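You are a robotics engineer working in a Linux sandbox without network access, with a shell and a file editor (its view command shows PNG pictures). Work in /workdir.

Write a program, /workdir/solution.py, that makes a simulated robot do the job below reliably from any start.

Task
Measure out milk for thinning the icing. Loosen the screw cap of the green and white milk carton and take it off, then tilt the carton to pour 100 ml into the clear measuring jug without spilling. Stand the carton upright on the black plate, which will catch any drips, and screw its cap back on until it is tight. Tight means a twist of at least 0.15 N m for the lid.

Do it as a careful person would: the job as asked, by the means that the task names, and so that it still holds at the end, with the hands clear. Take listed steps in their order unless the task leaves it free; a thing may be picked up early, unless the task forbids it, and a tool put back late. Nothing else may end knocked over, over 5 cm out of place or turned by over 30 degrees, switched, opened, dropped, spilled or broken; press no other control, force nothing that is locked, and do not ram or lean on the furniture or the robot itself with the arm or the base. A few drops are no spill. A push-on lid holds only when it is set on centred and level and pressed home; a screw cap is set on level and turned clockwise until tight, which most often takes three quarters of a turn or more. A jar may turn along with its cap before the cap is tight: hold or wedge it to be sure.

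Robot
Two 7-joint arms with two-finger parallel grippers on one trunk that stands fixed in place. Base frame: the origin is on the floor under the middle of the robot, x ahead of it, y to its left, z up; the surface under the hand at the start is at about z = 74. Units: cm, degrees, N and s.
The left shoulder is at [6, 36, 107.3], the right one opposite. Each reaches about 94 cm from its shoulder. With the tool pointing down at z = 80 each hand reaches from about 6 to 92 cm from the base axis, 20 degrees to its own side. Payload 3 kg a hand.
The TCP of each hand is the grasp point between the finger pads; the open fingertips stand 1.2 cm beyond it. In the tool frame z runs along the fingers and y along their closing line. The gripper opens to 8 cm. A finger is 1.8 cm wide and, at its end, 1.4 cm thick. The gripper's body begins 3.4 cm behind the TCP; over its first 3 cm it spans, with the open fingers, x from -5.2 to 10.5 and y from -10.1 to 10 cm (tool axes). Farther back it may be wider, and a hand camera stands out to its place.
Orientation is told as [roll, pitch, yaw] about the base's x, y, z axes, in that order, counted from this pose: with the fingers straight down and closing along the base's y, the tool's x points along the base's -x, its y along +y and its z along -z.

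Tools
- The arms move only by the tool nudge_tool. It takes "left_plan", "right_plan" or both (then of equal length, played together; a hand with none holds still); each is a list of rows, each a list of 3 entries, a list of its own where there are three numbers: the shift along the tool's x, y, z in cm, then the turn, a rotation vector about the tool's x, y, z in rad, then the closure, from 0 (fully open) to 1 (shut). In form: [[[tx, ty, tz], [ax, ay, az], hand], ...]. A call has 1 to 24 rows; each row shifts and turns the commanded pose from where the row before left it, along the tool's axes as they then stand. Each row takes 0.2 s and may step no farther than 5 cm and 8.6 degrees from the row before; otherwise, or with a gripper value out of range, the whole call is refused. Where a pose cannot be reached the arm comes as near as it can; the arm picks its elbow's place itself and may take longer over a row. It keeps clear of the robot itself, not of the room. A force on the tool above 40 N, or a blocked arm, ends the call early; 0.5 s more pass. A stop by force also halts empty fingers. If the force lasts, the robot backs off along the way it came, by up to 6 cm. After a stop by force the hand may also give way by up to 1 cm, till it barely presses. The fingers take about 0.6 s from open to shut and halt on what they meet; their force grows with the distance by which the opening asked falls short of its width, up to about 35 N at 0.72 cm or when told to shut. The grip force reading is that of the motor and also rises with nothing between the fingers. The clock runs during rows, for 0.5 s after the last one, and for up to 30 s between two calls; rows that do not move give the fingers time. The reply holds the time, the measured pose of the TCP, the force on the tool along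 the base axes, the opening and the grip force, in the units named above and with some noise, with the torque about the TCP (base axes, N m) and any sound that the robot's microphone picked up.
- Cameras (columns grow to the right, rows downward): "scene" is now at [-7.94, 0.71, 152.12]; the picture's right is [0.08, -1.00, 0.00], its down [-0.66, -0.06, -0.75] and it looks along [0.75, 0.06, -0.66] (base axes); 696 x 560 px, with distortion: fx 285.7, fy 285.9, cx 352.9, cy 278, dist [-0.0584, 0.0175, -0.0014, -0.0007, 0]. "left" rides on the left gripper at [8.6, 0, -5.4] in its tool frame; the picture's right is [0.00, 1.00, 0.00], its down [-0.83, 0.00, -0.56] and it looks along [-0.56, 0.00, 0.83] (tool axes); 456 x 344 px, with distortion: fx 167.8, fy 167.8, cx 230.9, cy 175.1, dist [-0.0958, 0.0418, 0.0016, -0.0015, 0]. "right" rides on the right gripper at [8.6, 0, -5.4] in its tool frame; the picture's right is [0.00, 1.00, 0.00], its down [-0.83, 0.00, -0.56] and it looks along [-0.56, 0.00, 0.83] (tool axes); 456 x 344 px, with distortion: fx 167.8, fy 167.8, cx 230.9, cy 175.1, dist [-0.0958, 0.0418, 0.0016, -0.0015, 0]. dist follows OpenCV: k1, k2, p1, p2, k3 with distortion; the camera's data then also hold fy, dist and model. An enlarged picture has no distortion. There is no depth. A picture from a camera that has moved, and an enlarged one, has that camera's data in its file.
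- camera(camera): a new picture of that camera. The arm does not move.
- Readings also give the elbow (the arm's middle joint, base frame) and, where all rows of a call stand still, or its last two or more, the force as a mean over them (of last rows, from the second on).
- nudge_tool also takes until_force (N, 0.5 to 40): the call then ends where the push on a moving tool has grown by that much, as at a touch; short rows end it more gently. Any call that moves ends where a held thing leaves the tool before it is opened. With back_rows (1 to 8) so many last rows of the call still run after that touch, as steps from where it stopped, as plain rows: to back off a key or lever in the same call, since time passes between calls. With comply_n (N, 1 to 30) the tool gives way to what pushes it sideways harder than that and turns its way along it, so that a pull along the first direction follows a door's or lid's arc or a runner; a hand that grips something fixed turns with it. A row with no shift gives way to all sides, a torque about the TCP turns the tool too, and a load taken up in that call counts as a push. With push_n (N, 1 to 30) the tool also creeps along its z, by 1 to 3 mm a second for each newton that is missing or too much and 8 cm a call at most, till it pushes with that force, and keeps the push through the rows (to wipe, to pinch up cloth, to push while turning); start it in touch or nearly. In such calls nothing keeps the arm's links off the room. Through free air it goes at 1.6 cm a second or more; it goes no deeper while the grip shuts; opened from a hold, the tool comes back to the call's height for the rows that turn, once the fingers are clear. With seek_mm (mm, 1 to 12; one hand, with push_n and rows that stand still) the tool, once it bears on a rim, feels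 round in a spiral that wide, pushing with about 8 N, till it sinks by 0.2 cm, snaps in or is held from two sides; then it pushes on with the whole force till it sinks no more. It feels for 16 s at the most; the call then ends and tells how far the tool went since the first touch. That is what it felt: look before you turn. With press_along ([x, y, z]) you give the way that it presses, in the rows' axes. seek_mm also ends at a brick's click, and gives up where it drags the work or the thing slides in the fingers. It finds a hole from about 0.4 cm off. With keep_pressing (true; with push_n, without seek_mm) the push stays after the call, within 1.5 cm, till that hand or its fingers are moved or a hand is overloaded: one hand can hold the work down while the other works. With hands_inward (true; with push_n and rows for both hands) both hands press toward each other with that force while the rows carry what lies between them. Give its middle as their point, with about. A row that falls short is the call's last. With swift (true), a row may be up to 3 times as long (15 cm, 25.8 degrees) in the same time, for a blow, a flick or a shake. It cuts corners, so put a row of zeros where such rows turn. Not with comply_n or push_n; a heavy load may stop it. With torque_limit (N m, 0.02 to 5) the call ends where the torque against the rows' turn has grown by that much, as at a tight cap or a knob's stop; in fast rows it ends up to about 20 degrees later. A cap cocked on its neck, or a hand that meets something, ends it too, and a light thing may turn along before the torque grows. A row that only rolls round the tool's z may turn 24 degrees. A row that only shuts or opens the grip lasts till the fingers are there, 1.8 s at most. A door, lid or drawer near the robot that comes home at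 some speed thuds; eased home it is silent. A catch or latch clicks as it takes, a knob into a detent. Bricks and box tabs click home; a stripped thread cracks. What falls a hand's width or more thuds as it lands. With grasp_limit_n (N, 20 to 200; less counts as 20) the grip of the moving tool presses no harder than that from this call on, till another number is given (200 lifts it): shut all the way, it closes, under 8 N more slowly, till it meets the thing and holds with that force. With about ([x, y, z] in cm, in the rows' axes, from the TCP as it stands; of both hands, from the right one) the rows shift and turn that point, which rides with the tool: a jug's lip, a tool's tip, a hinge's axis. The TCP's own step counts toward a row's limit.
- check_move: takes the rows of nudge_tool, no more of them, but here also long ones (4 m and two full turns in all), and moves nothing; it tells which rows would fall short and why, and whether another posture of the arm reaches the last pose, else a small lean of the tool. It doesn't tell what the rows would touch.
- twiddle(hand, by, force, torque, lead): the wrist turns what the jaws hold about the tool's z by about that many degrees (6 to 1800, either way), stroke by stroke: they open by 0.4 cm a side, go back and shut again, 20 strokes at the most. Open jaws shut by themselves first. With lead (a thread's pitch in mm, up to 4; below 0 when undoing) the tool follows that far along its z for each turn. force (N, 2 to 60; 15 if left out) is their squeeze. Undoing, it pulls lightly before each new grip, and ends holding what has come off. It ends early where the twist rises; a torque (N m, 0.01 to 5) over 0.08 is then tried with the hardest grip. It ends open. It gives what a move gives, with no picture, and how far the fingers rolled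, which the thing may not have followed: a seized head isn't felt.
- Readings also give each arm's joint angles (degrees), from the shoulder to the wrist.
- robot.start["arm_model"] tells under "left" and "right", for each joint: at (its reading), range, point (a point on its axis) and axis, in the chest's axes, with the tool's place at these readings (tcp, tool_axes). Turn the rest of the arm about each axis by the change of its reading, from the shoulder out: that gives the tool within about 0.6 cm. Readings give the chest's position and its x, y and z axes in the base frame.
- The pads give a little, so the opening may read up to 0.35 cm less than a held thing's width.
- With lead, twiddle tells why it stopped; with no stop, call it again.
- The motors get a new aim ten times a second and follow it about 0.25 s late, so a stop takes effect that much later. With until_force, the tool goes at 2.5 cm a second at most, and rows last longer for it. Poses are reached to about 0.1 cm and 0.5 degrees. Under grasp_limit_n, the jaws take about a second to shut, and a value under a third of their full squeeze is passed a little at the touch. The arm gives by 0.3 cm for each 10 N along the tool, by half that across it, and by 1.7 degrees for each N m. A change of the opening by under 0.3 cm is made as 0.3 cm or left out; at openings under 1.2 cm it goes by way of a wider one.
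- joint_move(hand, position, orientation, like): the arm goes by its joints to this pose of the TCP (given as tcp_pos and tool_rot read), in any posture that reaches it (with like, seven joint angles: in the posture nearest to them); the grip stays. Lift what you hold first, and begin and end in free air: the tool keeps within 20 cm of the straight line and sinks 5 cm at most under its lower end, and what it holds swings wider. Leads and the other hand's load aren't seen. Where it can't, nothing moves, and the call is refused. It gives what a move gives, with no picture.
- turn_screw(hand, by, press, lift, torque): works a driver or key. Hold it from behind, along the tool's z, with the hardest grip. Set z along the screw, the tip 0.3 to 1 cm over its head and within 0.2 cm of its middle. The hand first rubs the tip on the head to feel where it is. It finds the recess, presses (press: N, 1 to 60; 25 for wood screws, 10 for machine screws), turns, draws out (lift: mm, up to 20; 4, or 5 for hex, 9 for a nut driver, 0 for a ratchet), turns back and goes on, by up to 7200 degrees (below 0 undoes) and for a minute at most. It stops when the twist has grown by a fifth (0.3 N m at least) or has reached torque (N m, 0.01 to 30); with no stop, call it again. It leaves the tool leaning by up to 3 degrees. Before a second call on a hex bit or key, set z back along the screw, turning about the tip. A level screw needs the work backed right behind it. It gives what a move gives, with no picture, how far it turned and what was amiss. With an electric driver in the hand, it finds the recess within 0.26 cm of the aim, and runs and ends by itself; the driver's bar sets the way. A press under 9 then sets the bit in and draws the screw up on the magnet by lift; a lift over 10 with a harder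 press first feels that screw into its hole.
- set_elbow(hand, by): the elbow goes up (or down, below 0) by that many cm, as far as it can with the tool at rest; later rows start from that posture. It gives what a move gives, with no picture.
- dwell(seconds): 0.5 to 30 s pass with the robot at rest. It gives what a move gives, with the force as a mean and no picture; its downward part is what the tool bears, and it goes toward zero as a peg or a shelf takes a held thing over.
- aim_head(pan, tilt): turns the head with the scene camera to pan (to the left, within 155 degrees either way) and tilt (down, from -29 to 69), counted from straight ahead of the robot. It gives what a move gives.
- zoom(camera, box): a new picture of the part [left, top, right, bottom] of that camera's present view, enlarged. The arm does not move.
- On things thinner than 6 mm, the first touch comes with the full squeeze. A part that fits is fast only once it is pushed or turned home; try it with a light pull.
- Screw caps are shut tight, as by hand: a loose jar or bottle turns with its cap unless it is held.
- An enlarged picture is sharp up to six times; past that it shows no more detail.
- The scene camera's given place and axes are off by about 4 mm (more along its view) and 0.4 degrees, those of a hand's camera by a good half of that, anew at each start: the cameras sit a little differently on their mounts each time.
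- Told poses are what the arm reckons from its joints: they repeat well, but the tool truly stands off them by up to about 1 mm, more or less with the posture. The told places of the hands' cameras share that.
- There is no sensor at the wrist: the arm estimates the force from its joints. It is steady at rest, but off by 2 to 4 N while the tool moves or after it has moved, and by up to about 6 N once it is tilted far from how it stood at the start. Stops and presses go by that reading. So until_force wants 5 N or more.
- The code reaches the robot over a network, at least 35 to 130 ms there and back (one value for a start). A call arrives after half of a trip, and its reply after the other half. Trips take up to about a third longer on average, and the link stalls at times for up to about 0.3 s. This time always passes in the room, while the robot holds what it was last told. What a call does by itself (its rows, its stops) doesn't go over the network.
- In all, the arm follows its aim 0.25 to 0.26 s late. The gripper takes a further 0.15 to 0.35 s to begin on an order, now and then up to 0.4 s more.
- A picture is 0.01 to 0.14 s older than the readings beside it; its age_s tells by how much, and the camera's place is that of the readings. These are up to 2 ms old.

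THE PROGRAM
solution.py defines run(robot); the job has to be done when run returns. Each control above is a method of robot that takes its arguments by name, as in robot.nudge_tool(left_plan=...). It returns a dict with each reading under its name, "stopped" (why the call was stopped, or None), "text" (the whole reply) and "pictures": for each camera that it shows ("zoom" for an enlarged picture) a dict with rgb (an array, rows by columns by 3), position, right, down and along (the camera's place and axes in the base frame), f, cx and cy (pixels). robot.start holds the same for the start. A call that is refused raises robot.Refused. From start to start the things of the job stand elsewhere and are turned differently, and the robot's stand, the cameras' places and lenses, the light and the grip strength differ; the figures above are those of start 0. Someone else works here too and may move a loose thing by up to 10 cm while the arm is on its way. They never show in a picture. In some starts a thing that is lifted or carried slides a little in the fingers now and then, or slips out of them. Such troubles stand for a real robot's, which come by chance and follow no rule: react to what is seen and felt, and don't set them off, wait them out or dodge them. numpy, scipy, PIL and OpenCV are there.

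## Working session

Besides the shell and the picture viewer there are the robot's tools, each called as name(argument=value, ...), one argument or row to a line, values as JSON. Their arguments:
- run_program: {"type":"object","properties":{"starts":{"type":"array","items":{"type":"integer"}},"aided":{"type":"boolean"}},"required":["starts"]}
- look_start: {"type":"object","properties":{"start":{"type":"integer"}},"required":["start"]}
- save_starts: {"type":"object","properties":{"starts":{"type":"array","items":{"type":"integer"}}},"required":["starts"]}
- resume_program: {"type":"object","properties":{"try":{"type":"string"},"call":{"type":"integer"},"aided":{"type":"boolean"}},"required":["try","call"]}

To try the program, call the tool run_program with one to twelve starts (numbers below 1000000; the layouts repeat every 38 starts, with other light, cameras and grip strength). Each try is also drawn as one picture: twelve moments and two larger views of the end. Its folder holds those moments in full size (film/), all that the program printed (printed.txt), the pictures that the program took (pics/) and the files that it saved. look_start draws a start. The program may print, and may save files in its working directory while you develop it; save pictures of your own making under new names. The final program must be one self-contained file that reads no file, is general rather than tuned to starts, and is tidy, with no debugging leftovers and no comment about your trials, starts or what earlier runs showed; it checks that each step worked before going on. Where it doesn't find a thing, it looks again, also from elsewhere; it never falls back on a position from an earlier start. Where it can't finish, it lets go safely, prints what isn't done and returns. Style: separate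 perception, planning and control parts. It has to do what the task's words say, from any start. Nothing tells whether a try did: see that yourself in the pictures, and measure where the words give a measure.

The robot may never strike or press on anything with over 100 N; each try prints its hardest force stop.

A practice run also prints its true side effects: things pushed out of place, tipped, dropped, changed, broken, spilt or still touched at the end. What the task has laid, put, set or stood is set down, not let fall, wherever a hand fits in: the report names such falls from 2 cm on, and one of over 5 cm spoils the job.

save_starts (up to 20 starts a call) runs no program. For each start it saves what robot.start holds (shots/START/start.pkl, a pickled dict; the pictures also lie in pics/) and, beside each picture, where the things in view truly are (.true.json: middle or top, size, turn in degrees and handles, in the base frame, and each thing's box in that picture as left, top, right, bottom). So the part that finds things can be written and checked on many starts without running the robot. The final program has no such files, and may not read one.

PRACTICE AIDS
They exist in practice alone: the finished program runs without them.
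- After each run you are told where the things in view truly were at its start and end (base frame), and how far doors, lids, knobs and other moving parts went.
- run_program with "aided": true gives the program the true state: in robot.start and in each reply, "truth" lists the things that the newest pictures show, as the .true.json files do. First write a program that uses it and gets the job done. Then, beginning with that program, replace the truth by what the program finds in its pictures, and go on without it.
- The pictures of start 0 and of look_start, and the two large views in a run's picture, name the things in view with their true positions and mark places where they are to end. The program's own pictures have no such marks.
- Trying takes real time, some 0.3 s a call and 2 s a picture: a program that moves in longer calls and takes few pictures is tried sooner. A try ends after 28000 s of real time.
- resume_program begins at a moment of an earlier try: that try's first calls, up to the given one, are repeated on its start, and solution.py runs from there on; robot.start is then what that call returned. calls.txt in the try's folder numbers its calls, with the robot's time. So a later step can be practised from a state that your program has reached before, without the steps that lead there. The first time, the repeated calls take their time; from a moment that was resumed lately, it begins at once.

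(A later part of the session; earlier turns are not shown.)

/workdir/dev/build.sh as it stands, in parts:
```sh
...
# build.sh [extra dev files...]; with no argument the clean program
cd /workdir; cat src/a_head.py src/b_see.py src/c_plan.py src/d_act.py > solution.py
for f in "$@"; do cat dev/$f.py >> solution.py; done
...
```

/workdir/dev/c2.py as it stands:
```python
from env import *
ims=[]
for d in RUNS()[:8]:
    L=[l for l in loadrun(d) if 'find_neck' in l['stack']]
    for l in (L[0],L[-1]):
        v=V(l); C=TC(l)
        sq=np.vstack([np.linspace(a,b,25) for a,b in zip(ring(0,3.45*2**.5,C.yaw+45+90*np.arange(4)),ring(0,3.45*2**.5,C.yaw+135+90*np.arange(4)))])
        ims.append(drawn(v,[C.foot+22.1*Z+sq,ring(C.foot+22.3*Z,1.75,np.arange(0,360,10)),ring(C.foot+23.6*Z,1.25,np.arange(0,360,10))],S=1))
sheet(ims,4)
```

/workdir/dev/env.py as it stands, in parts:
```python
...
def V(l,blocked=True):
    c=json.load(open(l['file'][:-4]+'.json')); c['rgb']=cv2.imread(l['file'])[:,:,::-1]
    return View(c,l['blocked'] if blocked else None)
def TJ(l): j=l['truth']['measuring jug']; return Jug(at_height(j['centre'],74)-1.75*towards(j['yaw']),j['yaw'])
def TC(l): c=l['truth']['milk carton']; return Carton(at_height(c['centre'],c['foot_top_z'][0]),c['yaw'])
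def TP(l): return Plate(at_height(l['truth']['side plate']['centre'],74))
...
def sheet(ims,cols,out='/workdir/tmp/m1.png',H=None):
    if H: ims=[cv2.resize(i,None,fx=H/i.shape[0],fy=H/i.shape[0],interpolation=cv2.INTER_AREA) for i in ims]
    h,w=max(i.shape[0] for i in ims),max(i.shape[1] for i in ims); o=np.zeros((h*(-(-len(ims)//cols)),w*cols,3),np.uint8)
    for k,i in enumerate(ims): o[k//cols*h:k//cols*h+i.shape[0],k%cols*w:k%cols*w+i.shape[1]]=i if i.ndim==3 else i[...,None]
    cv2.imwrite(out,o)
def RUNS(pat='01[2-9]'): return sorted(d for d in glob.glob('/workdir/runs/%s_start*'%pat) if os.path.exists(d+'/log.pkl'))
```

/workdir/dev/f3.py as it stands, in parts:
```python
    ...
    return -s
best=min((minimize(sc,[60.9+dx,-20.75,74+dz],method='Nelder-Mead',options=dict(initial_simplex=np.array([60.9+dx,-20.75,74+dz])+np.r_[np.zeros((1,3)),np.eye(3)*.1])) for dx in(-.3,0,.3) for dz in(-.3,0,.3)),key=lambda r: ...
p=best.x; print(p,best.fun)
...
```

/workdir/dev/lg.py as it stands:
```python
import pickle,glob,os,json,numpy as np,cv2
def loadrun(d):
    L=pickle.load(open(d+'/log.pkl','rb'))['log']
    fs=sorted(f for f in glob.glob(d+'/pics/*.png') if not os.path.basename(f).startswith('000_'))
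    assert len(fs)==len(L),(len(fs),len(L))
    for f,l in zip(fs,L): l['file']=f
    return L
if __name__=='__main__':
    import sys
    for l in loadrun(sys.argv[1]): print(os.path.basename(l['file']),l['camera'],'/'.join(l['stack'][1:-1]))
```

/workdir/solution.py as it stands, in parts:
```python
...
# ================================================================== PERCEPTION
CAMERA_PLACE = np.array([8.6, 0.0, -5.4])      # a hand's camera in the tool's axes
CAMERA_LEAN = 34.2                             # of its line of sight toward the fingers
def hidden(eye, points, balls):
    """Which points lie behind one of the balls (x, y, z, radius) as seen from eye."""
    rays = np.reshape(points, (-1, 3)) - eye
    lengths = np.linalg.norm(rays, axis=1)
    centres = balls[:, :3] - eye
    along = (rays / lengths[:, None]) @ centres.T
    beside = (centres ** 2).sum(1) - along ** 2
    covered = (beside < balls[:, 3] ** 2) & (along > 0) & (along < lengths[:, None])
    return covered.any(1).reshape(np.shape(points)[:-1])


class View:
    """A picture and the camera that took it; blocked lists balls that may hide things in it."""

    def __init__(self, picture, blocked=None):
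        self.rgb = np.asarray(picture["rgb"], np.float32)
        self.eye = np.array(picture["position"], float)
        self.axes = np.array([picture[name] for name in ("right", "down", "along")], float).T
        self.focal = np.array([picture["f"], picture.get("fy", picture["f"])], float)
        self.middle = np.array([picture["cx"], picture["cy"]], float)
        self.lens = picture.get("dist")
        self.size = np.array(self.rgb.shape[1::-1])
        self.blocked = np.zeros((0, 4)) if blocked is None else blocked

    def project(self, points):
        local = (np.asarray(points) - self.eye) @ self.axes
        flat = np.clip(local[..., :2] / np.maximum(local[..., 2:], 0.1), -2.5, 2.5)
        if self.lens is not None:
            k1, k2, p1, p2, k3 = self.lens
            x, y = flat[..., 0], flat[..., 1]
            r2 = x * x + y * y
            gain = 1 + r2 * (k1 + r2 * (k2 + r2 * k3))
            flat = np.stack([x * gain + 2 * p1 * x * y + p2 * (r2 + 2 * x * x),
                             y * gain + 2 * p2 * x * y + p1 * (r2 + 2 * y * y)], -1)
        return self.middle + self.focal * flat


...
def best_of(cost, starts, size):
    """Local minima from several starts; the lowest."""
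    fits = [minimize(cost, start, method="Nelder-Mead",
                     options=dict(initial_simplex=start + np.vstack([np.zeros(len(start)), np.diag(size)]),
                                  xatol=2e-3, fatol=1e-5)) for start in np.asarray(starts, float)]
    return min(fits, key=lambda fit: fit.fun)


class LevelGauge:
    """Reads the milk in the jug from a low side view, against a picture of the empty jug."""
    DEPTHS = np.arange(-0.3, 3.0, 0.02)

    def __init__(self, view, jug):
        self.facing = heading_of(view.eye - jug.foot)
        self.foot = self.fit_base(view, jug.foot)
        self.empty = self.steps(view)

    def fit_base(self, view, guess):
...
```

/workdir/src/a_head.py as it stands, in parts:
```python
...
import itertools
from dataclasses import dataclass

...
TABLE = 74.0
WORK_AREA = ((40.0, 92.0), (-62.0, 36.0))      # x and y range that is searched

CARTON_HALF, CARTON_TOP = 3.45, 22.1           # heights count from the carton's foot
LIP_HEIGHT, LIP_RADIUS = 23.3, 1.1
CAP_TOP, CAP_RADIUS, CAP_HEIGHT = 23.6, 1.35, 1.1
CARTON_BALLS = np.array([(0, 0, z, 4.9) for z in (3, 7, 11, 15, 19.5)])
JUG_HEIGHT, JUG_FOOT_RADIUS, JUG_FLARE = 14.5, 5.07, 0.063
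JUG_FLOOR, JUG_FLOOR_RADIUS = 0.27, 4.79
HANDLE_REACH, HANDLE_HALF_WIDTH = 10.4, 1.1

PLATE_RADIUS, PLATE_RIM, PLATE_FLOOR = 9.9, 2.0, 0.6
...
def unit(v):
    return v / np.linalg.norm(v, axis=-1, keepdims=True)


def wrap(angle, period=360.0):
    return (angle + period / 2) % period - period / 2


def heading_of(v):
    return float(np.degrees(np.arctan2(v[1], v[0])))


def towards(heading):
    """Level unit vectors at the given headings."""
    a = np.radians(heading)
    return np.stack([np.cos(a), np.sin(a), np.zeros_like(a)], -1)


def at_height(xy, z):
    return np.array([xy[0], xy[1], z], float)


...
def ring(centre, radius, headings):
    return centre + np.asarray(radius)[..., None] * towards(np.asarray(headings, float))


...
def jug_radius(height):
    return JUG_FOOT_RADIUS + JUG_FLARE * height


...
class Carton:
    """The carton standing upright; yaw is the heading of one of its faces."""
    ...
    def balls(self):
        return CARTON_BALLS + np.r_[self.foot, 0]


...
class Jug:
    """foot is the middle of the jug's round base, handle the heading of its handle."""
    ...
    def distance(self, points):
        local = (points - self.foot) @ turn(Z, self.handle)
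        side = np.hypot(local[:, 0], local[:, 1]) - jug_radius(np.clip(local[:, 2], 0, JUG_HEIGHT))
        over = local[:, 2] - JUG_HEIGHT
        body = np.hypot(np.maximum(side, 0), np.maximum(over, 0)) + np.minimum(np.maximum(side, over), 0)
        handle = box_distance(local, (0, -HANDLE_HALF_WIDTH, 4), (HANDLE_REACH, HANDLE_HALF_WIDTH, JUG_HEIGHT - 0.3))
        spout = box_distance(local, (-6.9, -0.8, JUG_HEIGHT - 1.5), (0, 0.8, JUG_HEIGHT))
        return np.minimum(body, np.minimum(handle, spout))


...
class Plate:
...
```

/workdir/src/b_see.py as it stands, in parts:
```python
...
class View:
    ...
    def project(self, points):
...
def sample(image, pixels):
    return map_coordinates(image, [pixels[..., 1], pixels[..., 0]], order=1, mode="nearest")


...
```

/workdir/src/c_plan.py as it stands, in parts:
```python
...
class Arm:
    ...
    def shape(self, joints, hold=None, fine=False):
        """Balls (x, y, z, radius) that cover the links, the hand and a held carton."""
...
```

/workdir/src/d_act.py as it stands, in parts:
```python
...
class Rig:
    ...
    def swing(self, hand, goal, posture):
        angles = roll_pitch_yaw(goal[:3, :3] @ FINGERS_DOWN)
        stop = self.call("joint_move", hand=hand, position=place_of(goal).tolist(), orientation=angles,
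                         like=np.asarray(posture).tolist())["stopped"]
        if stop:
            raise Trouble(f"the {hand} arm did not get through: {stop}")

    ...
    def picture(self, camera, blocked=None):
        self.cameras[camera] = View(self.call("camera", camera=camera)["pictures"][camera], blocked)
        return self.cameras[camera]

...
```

View /workdir/tmp/m1.png

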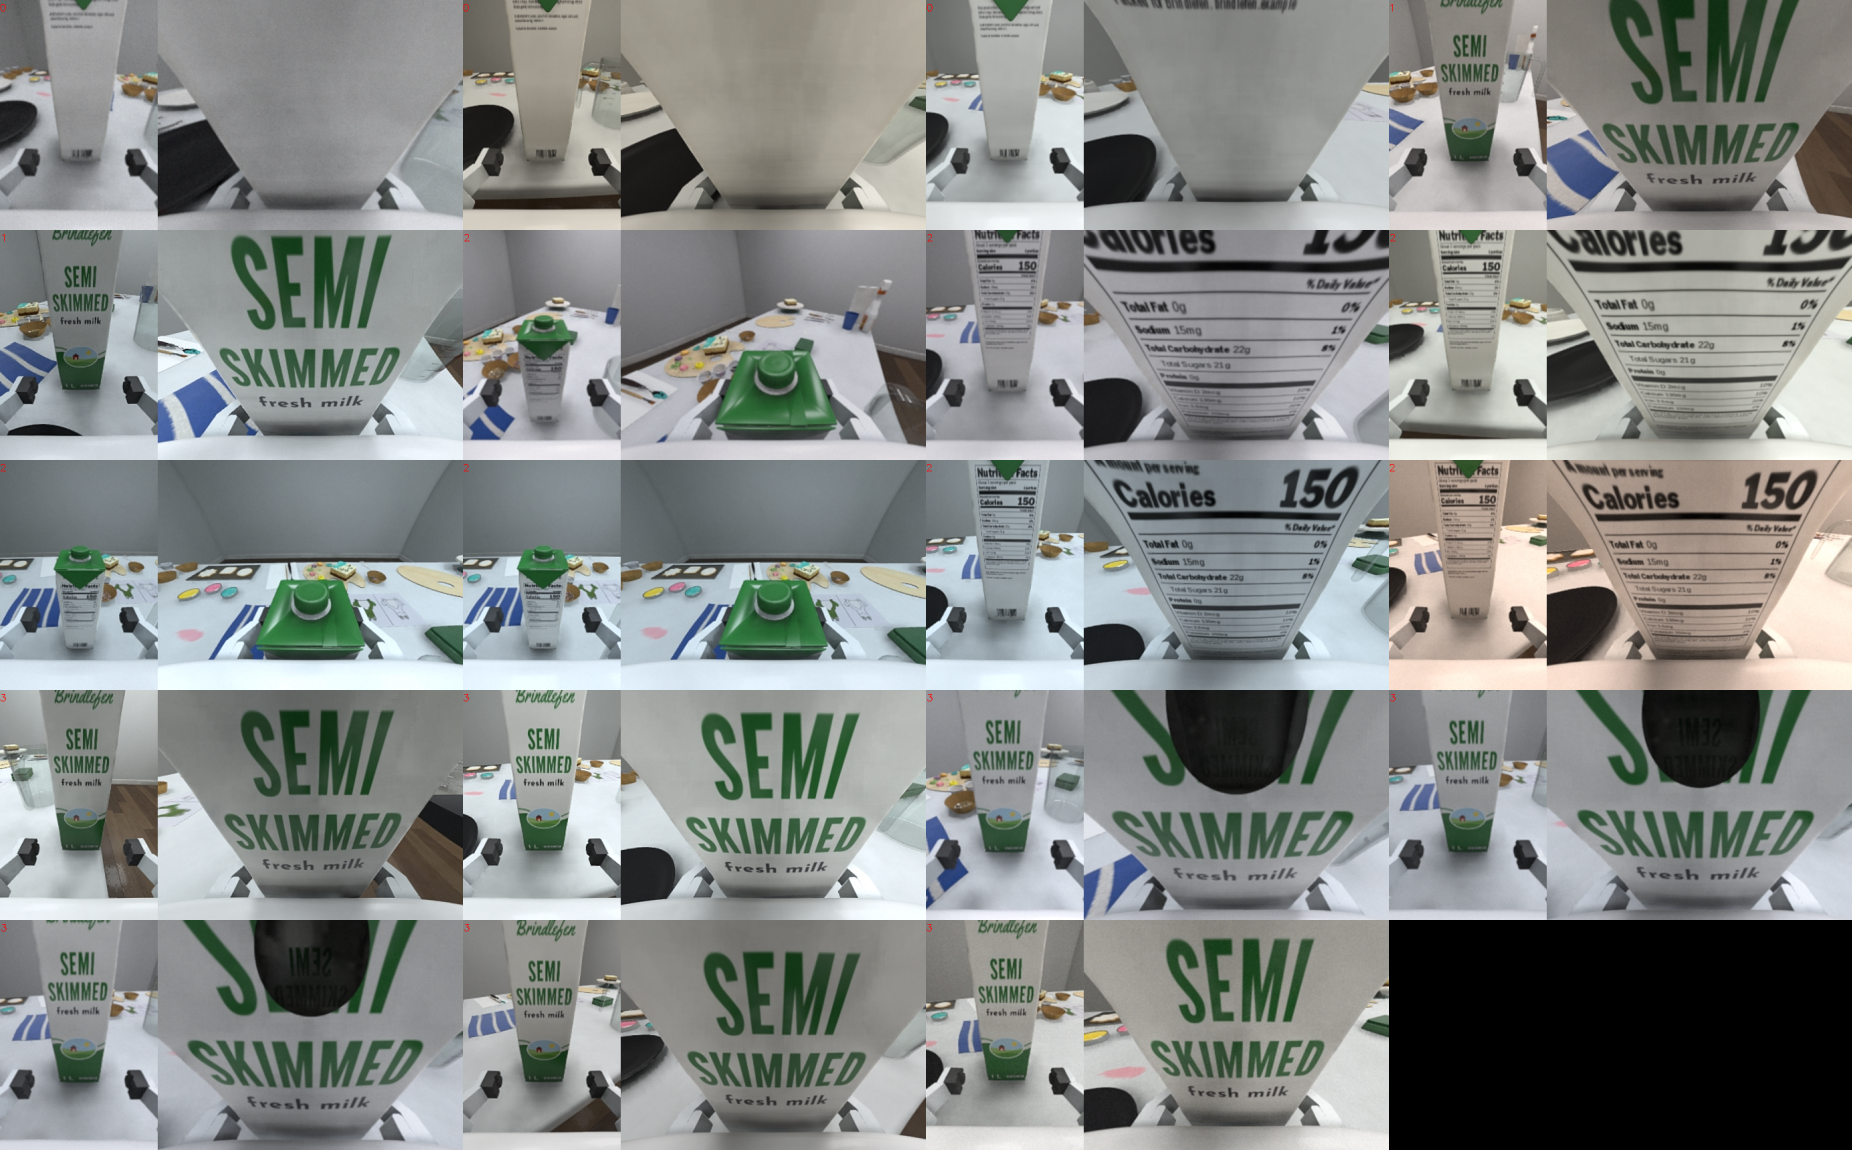

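```bash
cd /workdir; grep -v "nudge_tool\| read \|^\.\.\." runs/013_start18/printed.txt | cut -c1-200 | grep -v "check_hold.*tilt [1-9]" | head -40; sed -i 's/for d in RUNS()\[:8\]:/for d in RUNS()[3:8]:/; s/for l in (L\[0\],L\[-1\]):/for l in L[:1]+L[-1:]:/' dev/c2.py; python3 dev/c2.py
```

```text
   6.1 survey Carton(foot=array([ 72. , -17.7,  74. ]), yaw=46.0) Jug(foot=array([ 67.59, -33.46,  74.  ]), handle=-83.0) Plate(foot=array([55.4, 15.8, 74. ])) TRUE milk [72.0, -17.7] y46 t0 z[74.0, 9
    joint_move 15.3 right [65.2, -11.08, 114.01] q [ 83  22 -48 111 -82  73 -54] F [3.0, 0.7, -2.2] M [-0.15, -0.34, -0.75] o 8.0 
  16.4 look_at_carton Carton(foot=array([ 72. , -17.7,  74. ]), yaw=46.0) TRUE milk [72.0, -17.7] y46 t0 z[74.0, 97.3]
  28.5 grasp_carton Carton(foot=array([ 72. , -17.7,  74. ]), yaw=np.float64(-44.0)) h-44 8.5 -> True 6.87 TRUE milk [72.0, -17.7] y46 t0 z[74.0, 97.3]
  31.6 check_hold foot [-8.48  0.    0.47] pivot 0.0 tilt 0.0 F [3.7, -0.6, -10.7] M [-0.12, -0.03, -0.67] TRUE milk [67.6, -14.3] y58 t0 z[78.4, 101.8]
  34.1 check_hold foot [-8.46  0.    0.47] pivot 0.0 tilt 0.0 F [5.3, 0.0, -11.2] M [-0.01, -0.11, -0.69] TRUE milk [60.0, -8.0] y78 t0 z[78.5, 101.9]
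  38.3 check_hold foot [-8.47  0.    0.47] pivot 0.0 tilt 0.0 F [4.5, -0.2, -7.5] M [-0.16, -0.1, -0.55] TRUE milk [59.9, -8.1] y78 t0 z[74.0, 97.3]
  40.1 set_down Carton(foot=array([60.04, -8.05, 74.  ]), yaw=np.float64(-12.588399264369517)) TRUE milk [59.9, -8.1] y78 t0 z[74.0, 97.3]
  46.1 shift_carton 
  46.1 pour_with_gauge side 1 heading -19 detour 0.0
    joint_move 49.8 right [50.82, -6.01, 113.98] q [  67  -10  -15  142 -110   73  -45] F [2.9, -0.3, -1.5] M [-0.06, 0.0, -0.37] o 7.96 
  50.9 look_at_carton Carton(foot=array([59.9, -8.1, 74. ]), yaw=78.0) TRUE milk [59.9, -8.1] y78 t0 z[74.0, 97.3]
  62.9 grasp_carton Carton(foot=array([59.9, -8.1, 74. ]), yaw=np.float64(-12.0)) h-12 8.5 -> True 6.85 TRUE milk [59.8, -8.2] y78 t0 z[74.0, 97.3]
  73.5 find_neck [59.8 -8.2 97.6] TRUE milk [59.8, -8.2] y78 t0 z[74.0, 97.3]; lid [59.8, -8.2] y78 t0 z[96.5, 97.6]
    twiddle 108.5 left [59.78, -8.22, 98.55] q [ 39  30   1  88   0  62 100] F [-1.5, -1.1, -0.8] M [0.33, -0.07, -0.07] o 2.6 ['fingers rolled: -371.0', 'strokes: 4', 'stopped: it has come off its th
 116.7 uncap off_at 24.55 TRUE milk [59.8, -8.2] y78 t0 z[74.0, 97.3]; lid [59.9, -8.2] y-31 t0 z[103.3, 104.4]
 119.1 look_at_jug Jug(foot=array([ 67.59, -33.46,  74.  ]), handle=-83.0) TRUE meas [67.8, -35.2] y-83 t0 z[74.0, 88.5]
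 119.1 pour_with_gauge side 1 heading -19 detour 0.0
!! check_hold Slipped()
 133.6 check_hold foot [-12.6    0.     0.37] pivot 0.3 tilt 0.0 F [4.7, -0.3, -11.4] M [0.09, -0.24, -0.52] TRUE milk [59.6, -8.0] y78 t0 z[78.5, 101.8]
 137.8 check_hold foot [-12.51   0.     0.37] pivot 0.3 tilt 0.0 F [4.2, 0.3, -7.9] M [-0.07, -0.23, -0.53] TRUE milk [59.6, -7.9] y79 t0 z[74.0, 97.3]
 139.7 set_down Carton(foot=array([60.08, -7.96, 74.  ]), yaw=np.float64(-12.588399264369517)) TRUE milk [59.6, -7.9] y78 t0 z[74.0, 97.3]
 145.5 shift_carton 
 147.7 pour_with_gauge side 1 heading -19 detour 0.0
 150.7 look_at_carton Carton(foot=array([59.6, -7.9, 74. ]), yaw=78.0) TRUE milk [59.6, -7.9] y78 t0 z[74.0, 97.3]
 162.7 grasp_carton Carton(foot=array([59.6, -7.9, 74. ]), yaw=np.float64(-12.0)) h-12 8.5 -> True 6.85 TRUE milk [59.6, -8.0] y78 t0 z[74.0, 97.3]
 168.2 look_at_jug Jug(foot=array([ 67.59, -33.46,  74.  ]), handle=-83.0) TRUE meas [67.8, -35.2] y-83 t0 z[74.0, 88.5]
 168.2 pour_with_gauge side 1 heading -19 detour 0.0
 177.6 check_hold foot [-8.59  0.    0.41] pivot 0.2 tilt 0.0 F [3.5, -0.2, -12.0] M [-0.24, -0.2, -0.53] TRUE milk [65.2, -9.0] y75 t3 z[78.2, 101.8]
 180.0 check_hold foot [-8.61  0.    0.41] pivot 0.2 tilt 0.0 F [2.8, 0.6, -11.3] M [-0.16, -0.26, -0.78] TRUE milk [75.0, -10.7] y71 t3 z[78.2, 101.9]
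 184.9 look_at_jug Jug(foot=array([ 67.59, -33.46,  74.  ]), handle=-83.0) TRUE meas [67.8, -35.2] y-83 t0 z[74.0, 88.5]
 198.8 check_hold foot [-8.64  0.    0.41] pivot 0.2 tilt 0.0 F [3.4, 0.1, -11.4] M [-0.05, -0.02, -0.66] TRUE milk [74.0, -13.5] y70 t3 z[78.3, 102.0]
 322.1 meter_out 101.5 ml at 86.9
 334.6 look_at_plate Plate(foot=array([55.4, 15.8, 74. ])) TRUE side [55.4, 15.8] y-175 t0 z[74.0, 76.0]
 344.3 check_hold foot [-8.8   0.    0.41] pivot 0.2 tilt 0.0 F [4.3, -0.9, -10.6] M [-0.02, -0.29, -0.41] TRUE milk [68.8, -2.0] y78 t7 z[77.8, 101.8]
 346.7 check_hold foot [-8.79  0.    0.41] pivot 0.2 tilt 0.0 F [4.0, -0.1, -10.6] M [0.18, -0.33, -0.58] TRUE milk [62.4, 6.9] y85 t8 z[77.9, 101.9]
 349.1 check_hold foot [-8.73  0.    0.41] pivot 0.2 tilt 0.0 F [3.4, -0.5, -10.9] M [0.18, -0.26, -0.41] TRUE milk [55.9, 15.6] y93 t7 z[77.8, 101.8]
 353.3 look_at_plate Plate(foot=array([55.4, 15.8, 74. ])) TRUE side [55.4, 15.8] y-175 t0 z[74.0, 76.0]
 357.3 check_hold foot [-8.79  0.    0.41] pivot 0.2 tilt 0.0 F [3.8, -0.5, -8.8] M [-0.15, -0.32, -0.32] TRUE milk [55.9, 15.8] y93 t7 z[74.5, 98.5]
 359.1 set_down Carton(foot=array([55.46, 15.85, 74.6 ]), yaw=np.float64(2.3582702058026044)) TRUE milk [55.2, 15.7] y92 t4 z[74.6, 98.3]
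```

View /workdir/tmp/m1.png

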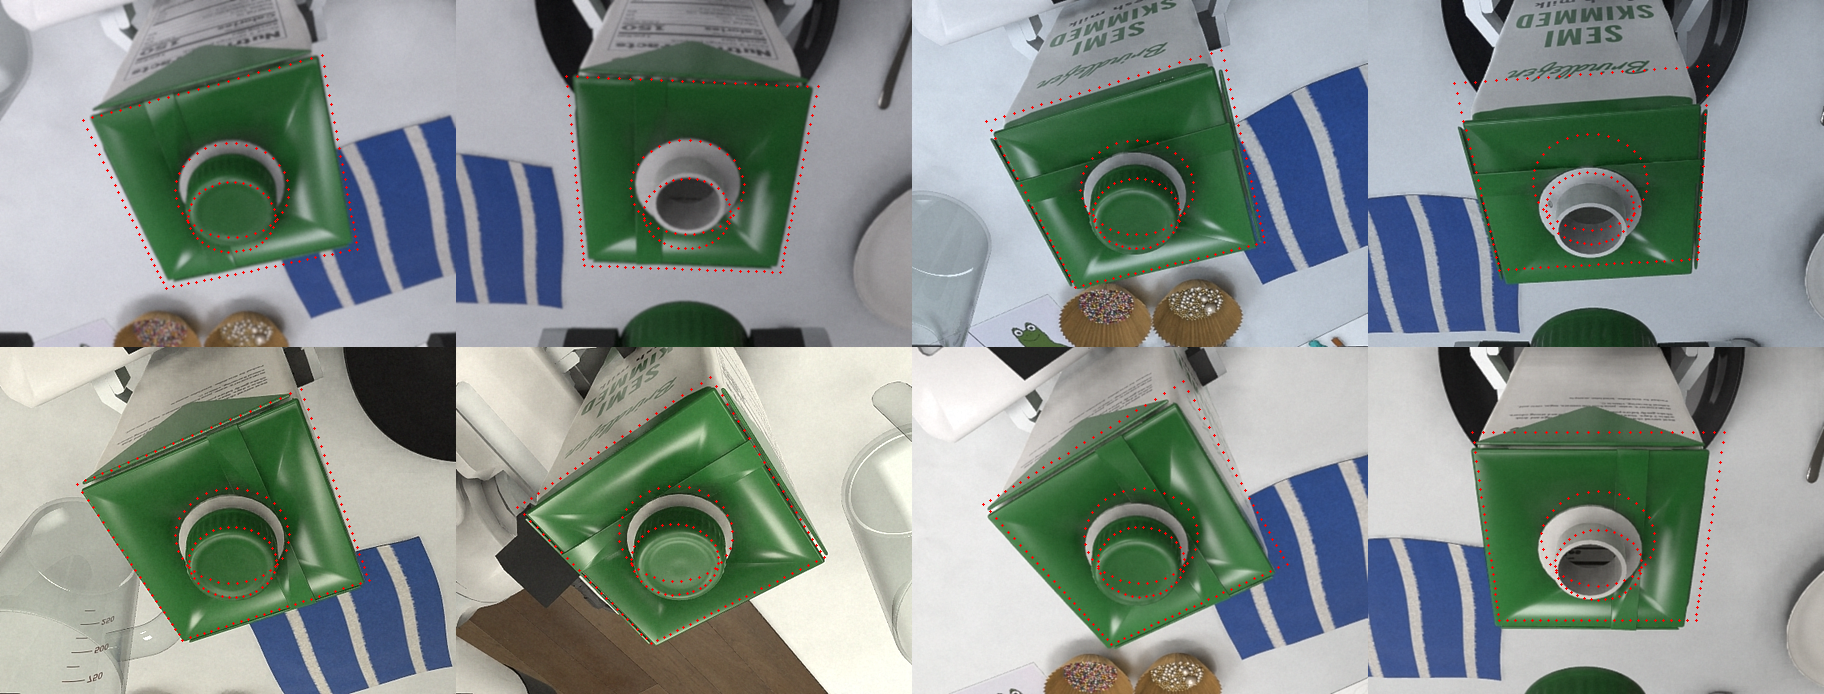

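```bash
cd /workdir; cat > dev/j1.py <<'E'
from env import *
ims=[]
for d in RUNS():
    for l in loadrun(d):
        if 'survey' in l['stack'] and l['kind']=='zoom' and l['file'][-12:-9]>'008':
            v=V(l); J=TJ(l); a=abs(wrap(heading_of(v.eye-J.foot)-J.handle))
            if 70<a<110 and len(ims)<6:
                r,h=np.meshgrid(np.arange(-8,12,.05),np.arange(16,-1,-.05)); px=v.project(J.foot+r[...,None]*towards(J.handle)+h[...,None]*Z)
                im=np.stack([sample(v.rgb[...,c],px) for c in (2,1,0)],-1); im=np.clip((im-np.median(im))*2+150,0,255).astype(np.uint8).copy()
                for x in range(0,400,40): im[::4,x]=(0,0,255)
                for y in range(0,340,40): im[y,::4]=(0,0,255)
                ims.append(im)
sheet(ims,3)
E
python3 dev/j1.py
```

```text
(no output)
```

View /workdir/tmp/m1.png

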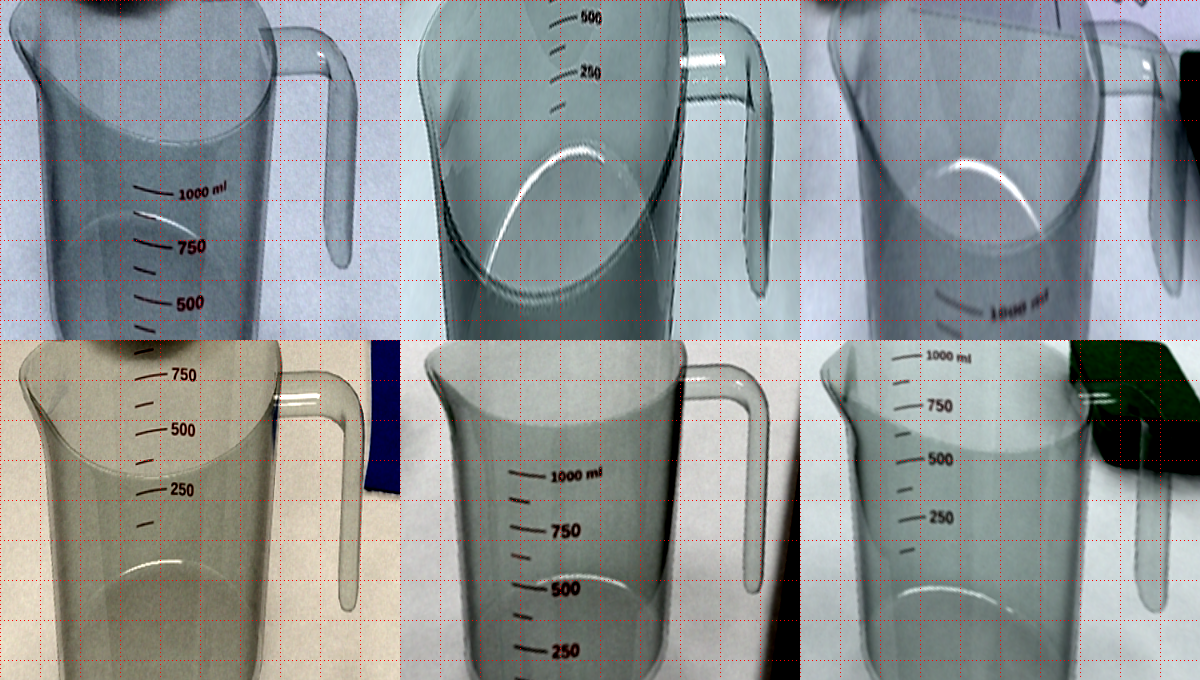

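```bash
cd /workdir; python3 - <<'E'
s=open('src/a_head.py').read()
s=s.replace('''CARTON_HALF, CARTON_TOP = 3.45, 22.1           # heights count from the carton's foot
''','''CARTON_HALF, CARTON_TOP = 3.45, 22.1           # heights count from the carton's foot
FLANGE_HEIGHT, FLANGE_RADIUS = 22.2, 1.6       # the white ring round the neck
''')
s=s.replace("(0, -HANDLE_HALF_WIDTH, 4)","(0, -HANDLE_HALF_WIDTH, 3)")
s=s.replace('''HANDLE_REACH, HANDLE_HALF_WIDTH = 10.4, 1.1
''','''HANDLE_REACH, HANDLE_HALF_WIDTH, SPOUT_REACH = 10.4, 1.1, 6.9
HANDLE_LINE = np.array([(6.6, 13.7), (7.6, 13.7), (8.6, 13.6), (9.5, 13.0), (9.9, 12.0)]      # reach and height
                       + [(9.5 + 0.035 * height, height) for height in range(11, 3, -1)])
''')
s=s.replace("(-6.9, -0.8,","(-SPOUT_REACH, -0.8,")
open('src/a_head.py','w').write(s)
E
cat > src/b_see.py <<'E'


# ================================================================== PERCEPTION
CAMERA_PLACE = np.array([8.6, 0.0, -5.4])      # a hand's camera in the tool's axes
CAMERA_LEAN = 34.2                             # of its line of sight toward the fingers
GRID = 0.5                                     # spacing of the places that a search tries
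MAY_MOVE = 14.0                                # a thing is sought this far from its last place
CIRCLE = np.arange(0.0, 360.0, 10.0)


def hidden(eye, points, balls):
    """Which points lie behind one of the balls (x, y, z, radius) as seen from eye."""
    rays = np.reshape(points, (-1, 3)) - eye
    lengths = np.linalg.norm(rays, axis=1)
    centres = balls[:, :3] - eye
    along = (rays / lengths[:, None]) @ centres.T
    beside = (centres ** 2).sum(1) - along ** 2
    covered = (beside < balls[:, 3] ** 2) & (along > 0) & (along < lengths[:, None])
    return covered.any(1).reshape(np.shape(points)[:-1])


class View:
    """A picture and the camera that took it; blocked lists balls that may hide things in it."""

    def __init__(self, picture, blocked=None):
        self.rgb = np.asarray(picture["rgb"], np.float32)
        self.eye = np.array(picture["position"], float)
        self.axes = np.array([picture[name] for name in ("right", "down", "along")], float).T
        self.focal = np.array([picture["f"], picture.get("fy", picture["f"])], float)
        self.middle = np.array([picture["cx"], picture["cy"]], float)
        self.lens = picture.get("dist")
        self.size = np.array(self.rgb.shape[1::-1])
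        self.blocked = np.zeros((0, 4)) if blocked is None else blocked

    def project(self, points):
        local = (np.asarray(points) - self.eye) @ self.axes
        flat = np.clip(local[..., :2] / np.maximum(local[..., 2:], 0.1), -2.5, 2.5)
        if self.lens is not None:
            k1, k2, p1, p2, k3 = self.lens
            x, y = flat[..., 0], flat[..., 1]
            r2 = x * x + y * y
            gain = 1 + r2 * (k1 + r2 * (k2 + r2 * k3))
            flat = np.stack([x * gain + 2 * p1 * x * y + p2 * (r2 + 2 * x * x),
                             y * gain + 2 * p2 * x * y + p1 * (r2 + 2 * y * y)], -1)
        return self.middle + self.focal * flat

    def frames(self, points):
        pixels = self.project(points)
        return ((pixels > 1) & (pixels < self.size - 2)).all(-1) & ((points - self.eye) @ self.axes[:, 2] > 0)

    def sees(self, points):
        return self.frames(points) & ~hidden(self.eye, points, self.blocked)

    def sample(self, layer, points):
        """The values of a layer (an image of the picture's size) where the points appear."""
        pixels = self.project(points)
        return map_coordinates(layer, [pixels[..., 1], pixels[..., 0]], order=1, mode="nearest")

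    def blurred(self, layer, place, cm):
        """The layer blurred by so many cm of a thing at that place."""
        return cv2.GaussianBlur(layer, (0, 0), max(0.5, cm * self.focal[0] / np.linalg.norm(place - self.eye)))

    @cached_property
    def logs(self):
        return np.log(cv2.GaussianBlur(self.rgb, (0, 0), 0.6) + 6)

    @cached_property
    def grey(self):
        return self.logs.mean(2)

    @cached_property
    def warmth(self):
        """Red over green: the jug's wall lowers it a little, milk raises it."""
        return self.logs[..., 0] - self.logs[..., 1]

    @cached_property
    def green(self):
        """From 0 for what isn't green to 1 for the green of the carton and its cap."""
        return np.clip((self.logs[..., 1] - self.logs[..., ::2].max(2) - 0.08) / 0.3, 0, 1)

    @cached_property
    def table_grey(self):
        points = search_grid(TABLE, None)[::4, ::4]
        seen = self.frames(points)
        return np.percentile(self.sample(self.grey, points[seen]) if seen.sum() > 30 else self.grey, 75)

    @cached_property
    def black(self):
        return np.clip((self.table_grey - self.logs.max(2) - 0.35) / 0.6, 0, 1)

    @cached_property
    def clear(self):
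        """Falls where the table is seen through the jug's wall."""
        return self.grey + 2.5 * self.warmth


def search_grid(z, near):
    """Places on a level plane, over the work area or round the place near."""
    (x0, x1), (y0, y1) = WORK_AREA if near is None else near[:2, None] + (-MAY_MOVE, MAY_MOVE)
    xs, ys = np.meshgrid(np.arange(x0, x1, GRID), np.arange(y0, y1, GRID), indexing="ij")
    return np.stack([xs, ys, np.full_like(xs, z)], -1)


def best_of(cost, starts, size):
    """Local minima from several starts; the lowest."""
    fits = [minimize(cost, start, method="Nelder-Mead",
                     options=dict(initial_simplex=start + np.vstack([np.zeros(len(start)), np.diag(size)]),
                                  xatol=3e-3, fatol=1e-4)) for start in np.asarray(starts, float)]
    return min(fits, key=lambda fit: fit.fun)


def find_round(views, layer, grid, inside, outside):
    """The place of the grid where a layer is high within one band of radii and low within
    another, and the contrast there; weaker where little of the bands is in view."""
    reach = int(outside[1] / GRID) + 1
    offsets = np.mgrid[-reach:reach + 1, -reach:reach + 1] * GRID
    margined = np.pad(grid, ((reach, reach), (reach, reach), (0, 0)), "reflect", reflect_type="odd")
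    sums = np.zeros((2, 2, *margined.shape[:2]))
    for view in views:
        seen = view.sees(margined).astype(float)
        values = view.sample(view.blurred(getattr(view, layer), grid.mean((0, 1)), 0.15), margined)
        for band, (low, high) in enumerate((inside, outside)):
            kernel = (low <= np.hypot(*offsets)) & (np.hypot(*offsets) <= high)
            sums[band] += [cv2.filter2D(part, -1, kernel / kernel.sum()) for part in (values * seen, seen)]
    means = sums[:, 0] / np.maximum(sums[:, 1], 1e-3)
    contrast = ((means[0] - means[1]) * np.clip(sums[:, 1].min(0) / 0.4, 0, 1))[reach:-reach, reach:-reach]
    best = np.unravel_index(contrast.argmax(), contrast.shape)
    return grid[best], contrast[best]


def fit_edges(views, layer, edges, starts, size, blurs, limit=np.inf):
    """Fits an outline. edges(values, eye) gives points just inside and just outside of it,
    between which the layer should fall. Returns the values, the mean fall and the part in view."""
    for blur in blurs:
        parts = []
        for view in views:
            inner, outer = edges(starts[0], view.eye, blur)
            seen = view.sees(inner) & view.sees(outer)
            if seen.mean() > 0.1:
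                parts.append((view, view.blurred(layer(view), inner.mean(0), blur / 2), seen))
        if not parts:
            return starts[0], 0.0, 0.0

        def cost(values):
            falls = [np.subtract(*view.sample(image, np.array(edges(values, view.eye, blur))))[seen]
                     for view, image, seen in parts]
            return -np.clip(np.concatenate(falls), -limit, limit).mean()

        fit = best_of(cost, sorted(starts, key=cost)[:2], blur * np.array(size))
        starts = [fit.x]
    return fit.x, -fit.fun, max(seen.mean() for _, _, seen in parts)


# ------------------------------------------------------------------ the carton
def find_carton(views, near=None):
    """By its green square top."""
    base = TABLE if near is None else near[2]
    top, contrast = find_round(views, "green", search_grid(base + CARTON_TOP, near), (1.9, 3.2), (5.2, 6.5))
    return fit_carton(views, Carton(at_height(top, base), 0.0)) if contrast > 0.3 else None


def fit_carton(views, guess):
    def edges(values, eye, gap):
        out = towards(values[2] + np.repeat(np.arange(0, 360, 90), 10))
        points = at_height(values, guess.foot[2] + CARTON_TOP - 0.1) + (CARTON_HALF - 0.1) * out
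        points = points + np.tile(np.linspace(-2.9, 2.9, 10), 4)[:, None] * np.cross(Z, out)
        points[:, 2] -= np.where(((eye - points) * out).sum(1) > 0, 0.4, 0.0)
        return points - gap * out, points + gap * out

    starts = [np.r_[guess.foot[:2], yaw] for yaw in np.arange(0, 90, 7.5)]
    values, fall, seen = fit_edges(views, lambda view: view.green, edges, starts, (1, 1, 10), (0.6, 0.25))
    return Carton(at_height(values, guess.foot[2]), float(values[2])) if fall > 0.35 and seen > 0.6 else None


def fit_flange(view, foot):
    """The middle of the white ring round the neck, by the half of it that faces the camera."""
    def edges(values, eye, gap):
        middle = at_height(values, foot[2] + FLANGE_HEIGHT)
        headings = heading_of(eye - foot) + np.linspace(-105, 105, 36)
        return ring(middle, FLANGE_RADIUS - gap, headings), ring(middle, FLANGE_RADIUS + gap, headings)

    starts = sorted((foot[:2] + shift for shift in itertools.product(np.arange(-2.1, 2.2, 0.15), repeat=2)),
                    key=lambda start: np.linalg.norm(start - foot[:2]))
    values, fall, seen = fit_edges([view], lambda view: -view.green, edges, starts, (1, 1), (0.13, 0.07))
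    return at_height(values, foot[2] + FLANGE_HEIGHT) if fall > 0.5 and seen > 0.8 else None


def fit_face(view, foot, heading):
    """The carton's foot by the upright edges of the face that the camera looks at; None if
    they aren't about where they should be."""
    ahead, across = towards(heading), towards(heading + 90)
    aside, heights = np.arange(-5.5, 5.5, 0.04), np.linspace(1.5, 17.5, 48)
    best = (0.0, None)
    for depth in np.arange(-1.2, 1.21, 0.1):
        face = foot + (depth - CARTON_HALF) * ahead + aside[:, None] * across + heights[:, None, None] * Z
        steps = [gaussian_filter1d(view.sample(view.logs[..., colour], face), 1.5, order=1) for colour in range(3)]
        edge = np.minimum(np.abs(gaussian_filter1d(steps, 1.0, axis=1)).max(0), 0.015).mean(0) / 0.015
        width = round(2 * FACE_HALF / 0.04)
        both = np.minimum(edge[width:], edge[:-width]) + 0.25 * (edge[width:] + edge[:-width])
        i = both.argmax()
        best = max(best, (both[i] / 1.5, foot + depth * ahead + (aside[i] + FACE_HALF) * across), key=lambda fit: fit[0])
    return best


FACE_HALF = 3.35


# ------------------------------------------------------------------- the plate
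def find_plate(views, near=None):
    rim, contrast = find_round(views, "black", search_grid(TABLE + PLATE_RIM, near), (7.5, 9.4), (10.6, 12.0))
    return fit_plate(views, Plate(at_height(rim, TABLE))) if contrast > 0.4 else None


def fit_plate(views, guess):
    def edges(values, eye, gap):
        rim = at_height(values, TABLE + PLATE_RIM)
        return ring(rim, PLATE_RADIUS - gap, CIRCLE), ring(rim, PLATE_RADIUS + gap, CIRCLE)

    values, fall, seen = fit_edges(views, lambda view: view.black, edges, [guess.foot[:2]], (1, 1), (0.7, 0.3))
    return Plate(at_height(values, TABLE)) if fall > 0.3 and seen > 0.3 else None


# --------------------------------------------------------------------- the jug
def jug_outline(feet, eye, gap):
    """Points just inside and just outside of the outline of a jug at each of the feet: the near
    half of its base, the far half of its rim and its two sides."""
    sight = eye - feet
    facing = np.degrees(np.arctan2(sight[..., 1], sight[..., 0]))[..., None]
    grazing = (JUG_FOOT_RADIUS + JUG_FLARE * sight[..., 2]) / np.maximum(np.hypot(sight[..., 0], sight[..., 1]), 1.0)
    side = np.degrees(np.arccos(np.minimum(grazing, 0.8)))[..., None]
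    wall, base, rim = np.linspace(1.5, 13, 7), np.linspace(-0.9, 0.9, 10), np.linspace(-0.95, 0.95, 16)
    headings = facing + np.concatenate([side + 0 * wall, -side + 0 * wall, side * base, 180 + (180 - side) * rim], -1)
    heights = np.r_[wall, wall, 0 * base + 0.1, 0 * rim + JUG_HEIGHT]
    centres = feet[..., None, :] + heights[:, None] * Z
    return ring(centres, jug_radius(heights) - gap, headings), ring(centres, jug_radius(heights) + gap, headings)


def find_jug(views, near=None):
    """By the faint shade and tint that its wall lays over the table."""
    feet = search_grid(TABLE, near)[::2, ::2]
    total, weight = np.zeros((2, *feet.shape[:2]))
    for view in views:
        inner, outer = jug_outline(feet, view.eye, 0.7)
        clear = view.blurred(view.clear, feet.mean((0, 1)), 0.3)
        seen = view.sees((inner + outer) / 2)
        total += (wall_like(view.sample(clear, outer) - view.sample(clear, inner)) * seen).mean(-1)
        weight += seen.mean(-1)
    contrast = total / np.maximum(weight, 0.6 * len(views))
    best = np.unravel_index(contrast.argmax(), contrast.shape)
    return Jug(feet[best], 0.0), contrast[best], contrast[np.linalg.norm(feet - feet[best], axis=-1) > 6].max()


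def wall_like(fall):
    """From 0 to 1 for a fall of the size that the jug's wall makes; less for others."""
    return np.interp(fall, (-0.1, 0.0, 0.12, 0.5, 0.9), (-0.7, 0.0, 1.0, 1.0, 0.2))


def fit_jug(views, guess):
    def edges(values, eye, gap):
        return jug_outline(at_height(values, TABLE), eye, gap)

    values, fall, seen = fit_edges(views, lambda view: -view.clear, edges, [guess.foot[:2]], (1, 1), (0.5, 0.22), 0.2)
    foot = at_height(values, TABLE)
    return Jug(foot, find_handle(views, foot)), fall, seen


def find_handle(views, foot):
    """The heading at which the handle, the spout opposite and the red scale between them show best."""
    headings = np.arange(0.0, 360.0, 2.0)
    score = np.zeros(len(headings))
    out, across = towards(headings)[:, None], towards(headings + 90)[:, None]
    line = foot + HANDLE_LINE[:, :1] * out + HANDLE_LINE[:, 1:] * Z
    along = np.gradient(line, axis=1)
    thick = unit(np.cross(along, across))
    tip = foot + JUG_HEIGHT * Z - (SPOUT_REACH - 0.45) * out
    heights = np.linspace(3, 12.5, 60)
    scale = ring(foot + heights[:, None] * Z, jug_radius(heights), headings[:, None] - 90 + 8)
    for view in views:
        clear = view.blurred(view.clear, foot, 0.1)
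        aside = unit(np.cross(along, line - view.eye))
        half = np.hypot(HANDLE_HALF_WIDTH * (aside * across).sum(-1), 0.45 * (aside * thick).sum(-1))[..., None]
        falls = [view.sample(clear, line + sign * (half + 0.35) * aside) - view.sample(clear, line + sign * (half - 0.25) * aside)
                 for sign in (1, -1)]
        score += (np.minimum(*wall_like(falls)).clip(-0.2) * view.sees(line)).mean(1)
        beside = [view.sample(clear, tip + side * 2.6 * across[:, :1]) for side in (1, -1)]
        score += 0.3 * (wall_like(np.minimum(*beside) - view.sample(clear, tip)).clip(0) * view.sees(tip))[:, 0]
        warmth = view.blurred(view.warmth, foot, 0.04)
        marks = np.clip((view.sample(warmth, scale) - view.sample(view.blurred(warmth, foot, 0.5), scale)) / 0.06, 0, 1)
        score += 2 * gaussian_filter1d((marks * view.sees(scale)).mean(1), 4, mode="wrap")
    SCORE[0] = score
    return float(wrap(headings[gaussian_filter1d(score, 1, mode="wrap").argmax()]))


SCORE = [0]


class LevelGauge:
    """Reads the milk in the jug from a low side view, against a picture of the empty jug."""
    DEPTHS = np.arange(-0.8, 3.0, 0.02)

    def __init__(self, view, jug):
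        self.facing = heading_of(view.eye - jug.foot)
        self.foot, self.contrast = self.fit_base(view, jug.foot)
        depths = self.DEPTHS[:, None]
        self.far_wall = ring(self.foot + (JUG_FLOOR + depths[..., None]) * Z, JUG_FLOOR_RADIUS + JUG_FLARE * depths,
                             self.facing + np.linspace(130, 230, 120))
        self.empty = [view.sample(layer, self.far_wall) for layer in (view.warmth, view.grey)]

    def fit_base(self, view, guess):
        """The jug's foot as this camera has it, by the dark line round its floor and by its sides."""
        near, sides = self.facing + np.linspace(-75, 75, 50), self.facing + np.array([-83, 83])
        heights = np.linspace(0.6, 3.4, 12)[:, None]
        across = towards(self.facing + 90)

        def shade(foot, height, radius, headings):
            return view.sample(view.grey, ring(foot + np.asarray(height)[..., None] * Z, radius, headings))

        def cost(shift):
            foot = guess + shift[0] * across + shift[1] * Z
            floor = shade(foot, 0.2, JUG_FLOOR_RADIUS + 0.06, near) - shade(foot, 0.34, JUG_FLOOR_RADIUS - 0.04, near)
            walls = shade(foot, heights, jug_radius(heights) + 0.08, sides)
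            walls = walls - shade(foot, heights, jug_radius(heights) - 0.37, sides)
            return -floor.mean() - 0.7 * walls.mean()

        shifts = itertools.product(np.arange(-1.3, 1.31, 0.1), np.arange(-0.9, 0.91, 0.06))
        fit = best_of(cost, sorted(shifts, key=cost)[:3], (0.1, 0.05))
        return guess + fit.x[0] * across + fit.x[1] * Z, -fit.fun

    def read(self, view):
        """The milk's volume in ml, from the depth up to which it hides the far wall."""
        warmer, brighter = (view.sample(layer, self.far_wall) - empty
                            for layer, empty in zip((view.warmth, view.grey), self.empty))
        milk = np.where(brighter - np.median(brighter) > 0.4, 0.025, np.clip(warmer, -0.07, 0.07)).mean(1)
        broad, fine = (-gaussian_filter1d(milk, width, order=1) * 2.5 * width for width in (11, 4))
        level = self.DEPTHS[broad.argmax()]
        if broad.max() < 0.008:
            return 0.0
        depth = max(0.0, self.DEPTHS[np.where(np.abs(self.DEPTHS - level) < 0.15, fine, -1).argmax()] - 0.02)
        return float(np.pi * depth * (JUG_FLOOR_RADIUS + JUG_FLARE * depth / 2) ** 2)
E
sed -i 's/^from dataclasses import dataclass/from dataclasses import dataclass\nfrom functools import cached_property/' src/a_head.py
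cat > dev/t1.py <<'E'
from env import *
for d in RUNS(sys.argv[1] if len(sys.argv)>1 else '01[2-9]'):
    L=loadrun(d); S=[l for l in L if 'survey' in l['stack']]; t=time.time()
    vs=[V(l) for l in S[1:4]]; C,J,P=TC(S[3]),TJ(S[3]),TP(S[3])
    c=find_carton(vs)
    for v in vs: v.blocked=np.vstack([v.blocked,C.balls()])
    p=find_plate(vs); j,con,sec=find_jug(vs)
    ds=[V(l) for l in S[4:7]]
    for v in ds: v.blocked=np.vstack([v.blocked,C.balls()])
    j2,fall,seen=fit_jug(ds,j); sc=SCORE[0]; hs=np.arange(0,360,2); sec2=sc[np.abs(wrap(hs-j2.handle))>20].max()
    print(d[-8:],'carton',c and ((c.foot-C.foot)[:2],round(wrap(c.yaw-C.yaw,90),1)),'plate',p and (p.foot-P.foot)[:2],'jug',(j.foot-J.foot)[:2],'%.2f/%.2f'%(con,sec),(j2.foot-J.foot)[:2],'%.3f %.2f h %.0f %.2f/%.2f'%(fall,seen,wrap(j2.handle-J.handle),sc.max(),sec2),'%.1fs'%(time.time()-t))
E
python3 dev/t1.py
```

```text
2_start5 carton (array([-0.32,  0.5 ]), -0.3) plate [-0.4  0.1] jug [-0.51  0.39] 0.67/0.50 [-0.5   0.56] 0.074 1.00 h -3 2.03/0.87 0.9s
3_start0 carton (array([-0.14,  0.41]), -1.4) plate [-0.2  -0.01] jug [ 0.11 -0.25] 0.77/0.58 [0.04 0.15] 0.105 1.00 h -1 2.11/0.68 0.7s
3_start1 carton None plate [0.09 0.36] jug [-0.22 -0.05] 0.67/0.37 [-0.13  0.34] 0.074 1.00 h -4 1.89/0.57 0.7s
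_start10 carton None plate [-0.42  0.03] jug [-0.52 -0.14] 0.80/0.50 [-0.02 -0.36] 0.111 1.00 h 0 2.37/0.82 0.8s
_start15 carton (array([-0.28, -0.16]), 0.4) plate [-0.49 -0.07] jug [-1.   -0.35] 0.85/0.42 [-0.36 -0.29] 0.138 1.00 h -3 2.64/0.74 0.7s
_start18 carton None plate [-0.21 -0.1 ] jug [ 0.41 -0.54] 0.84/0.50 [ 0.22 -0.72] 0.104 1.00 h -1 1.37/1.05 0.7s
3_start2 carton (array([-0.05, -0.06]), 0.4) plate [-0.17 -0.09] jug [-0.29 -0.16] 0.77/0.51 [-0.11  0.26] 0.105 1.00 h 1 1.35/0.71 0.8s
_start20 carton None plate [-0.06 -0.35] jug [-0.23  0.36] 0.79/0.47 [-0.32  0.53] 0.095 1.00 h -4 1.76/0.67 0.7s
_start29 carton None plate [-0.19 -0.23] jug [-0.45 -0.02] 0.68/0.49 [ 0.6  -0.21] 0.078 1.00 h 100 0.74/0.58 0.7s
3_start3 carton None plate [-0.51  0.14] jug [-0.25  0.18] 0.79/0.58 [0.24 0.15] 0.108 1.00 h -2 1.84/0.91 0.7s
_start33 carton (array([ 0.16, -0.06]), -1.7) plate [ 0.33 -0.04] jug [-0.12 -0.22] 0.77/0.51 [-0.06  0.03] 0.094 1.00 h 0 1.84/0.75 0.7s
3_start7 carton None plate [-0.33  0.09] jug [-0.33 -0.06] 0.78/0.40 [-0.39 -0.1 ] 0.103 1.00 h -2 3.36/0.68 0.7s
3_start9 carton None plate [-0.17  0.11] jug [ 0.23 -0.56] 0.72/0.52 [ 0.32 -0.07] 0.107 1.00 h -2 1.76/0.79 0.8s
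```

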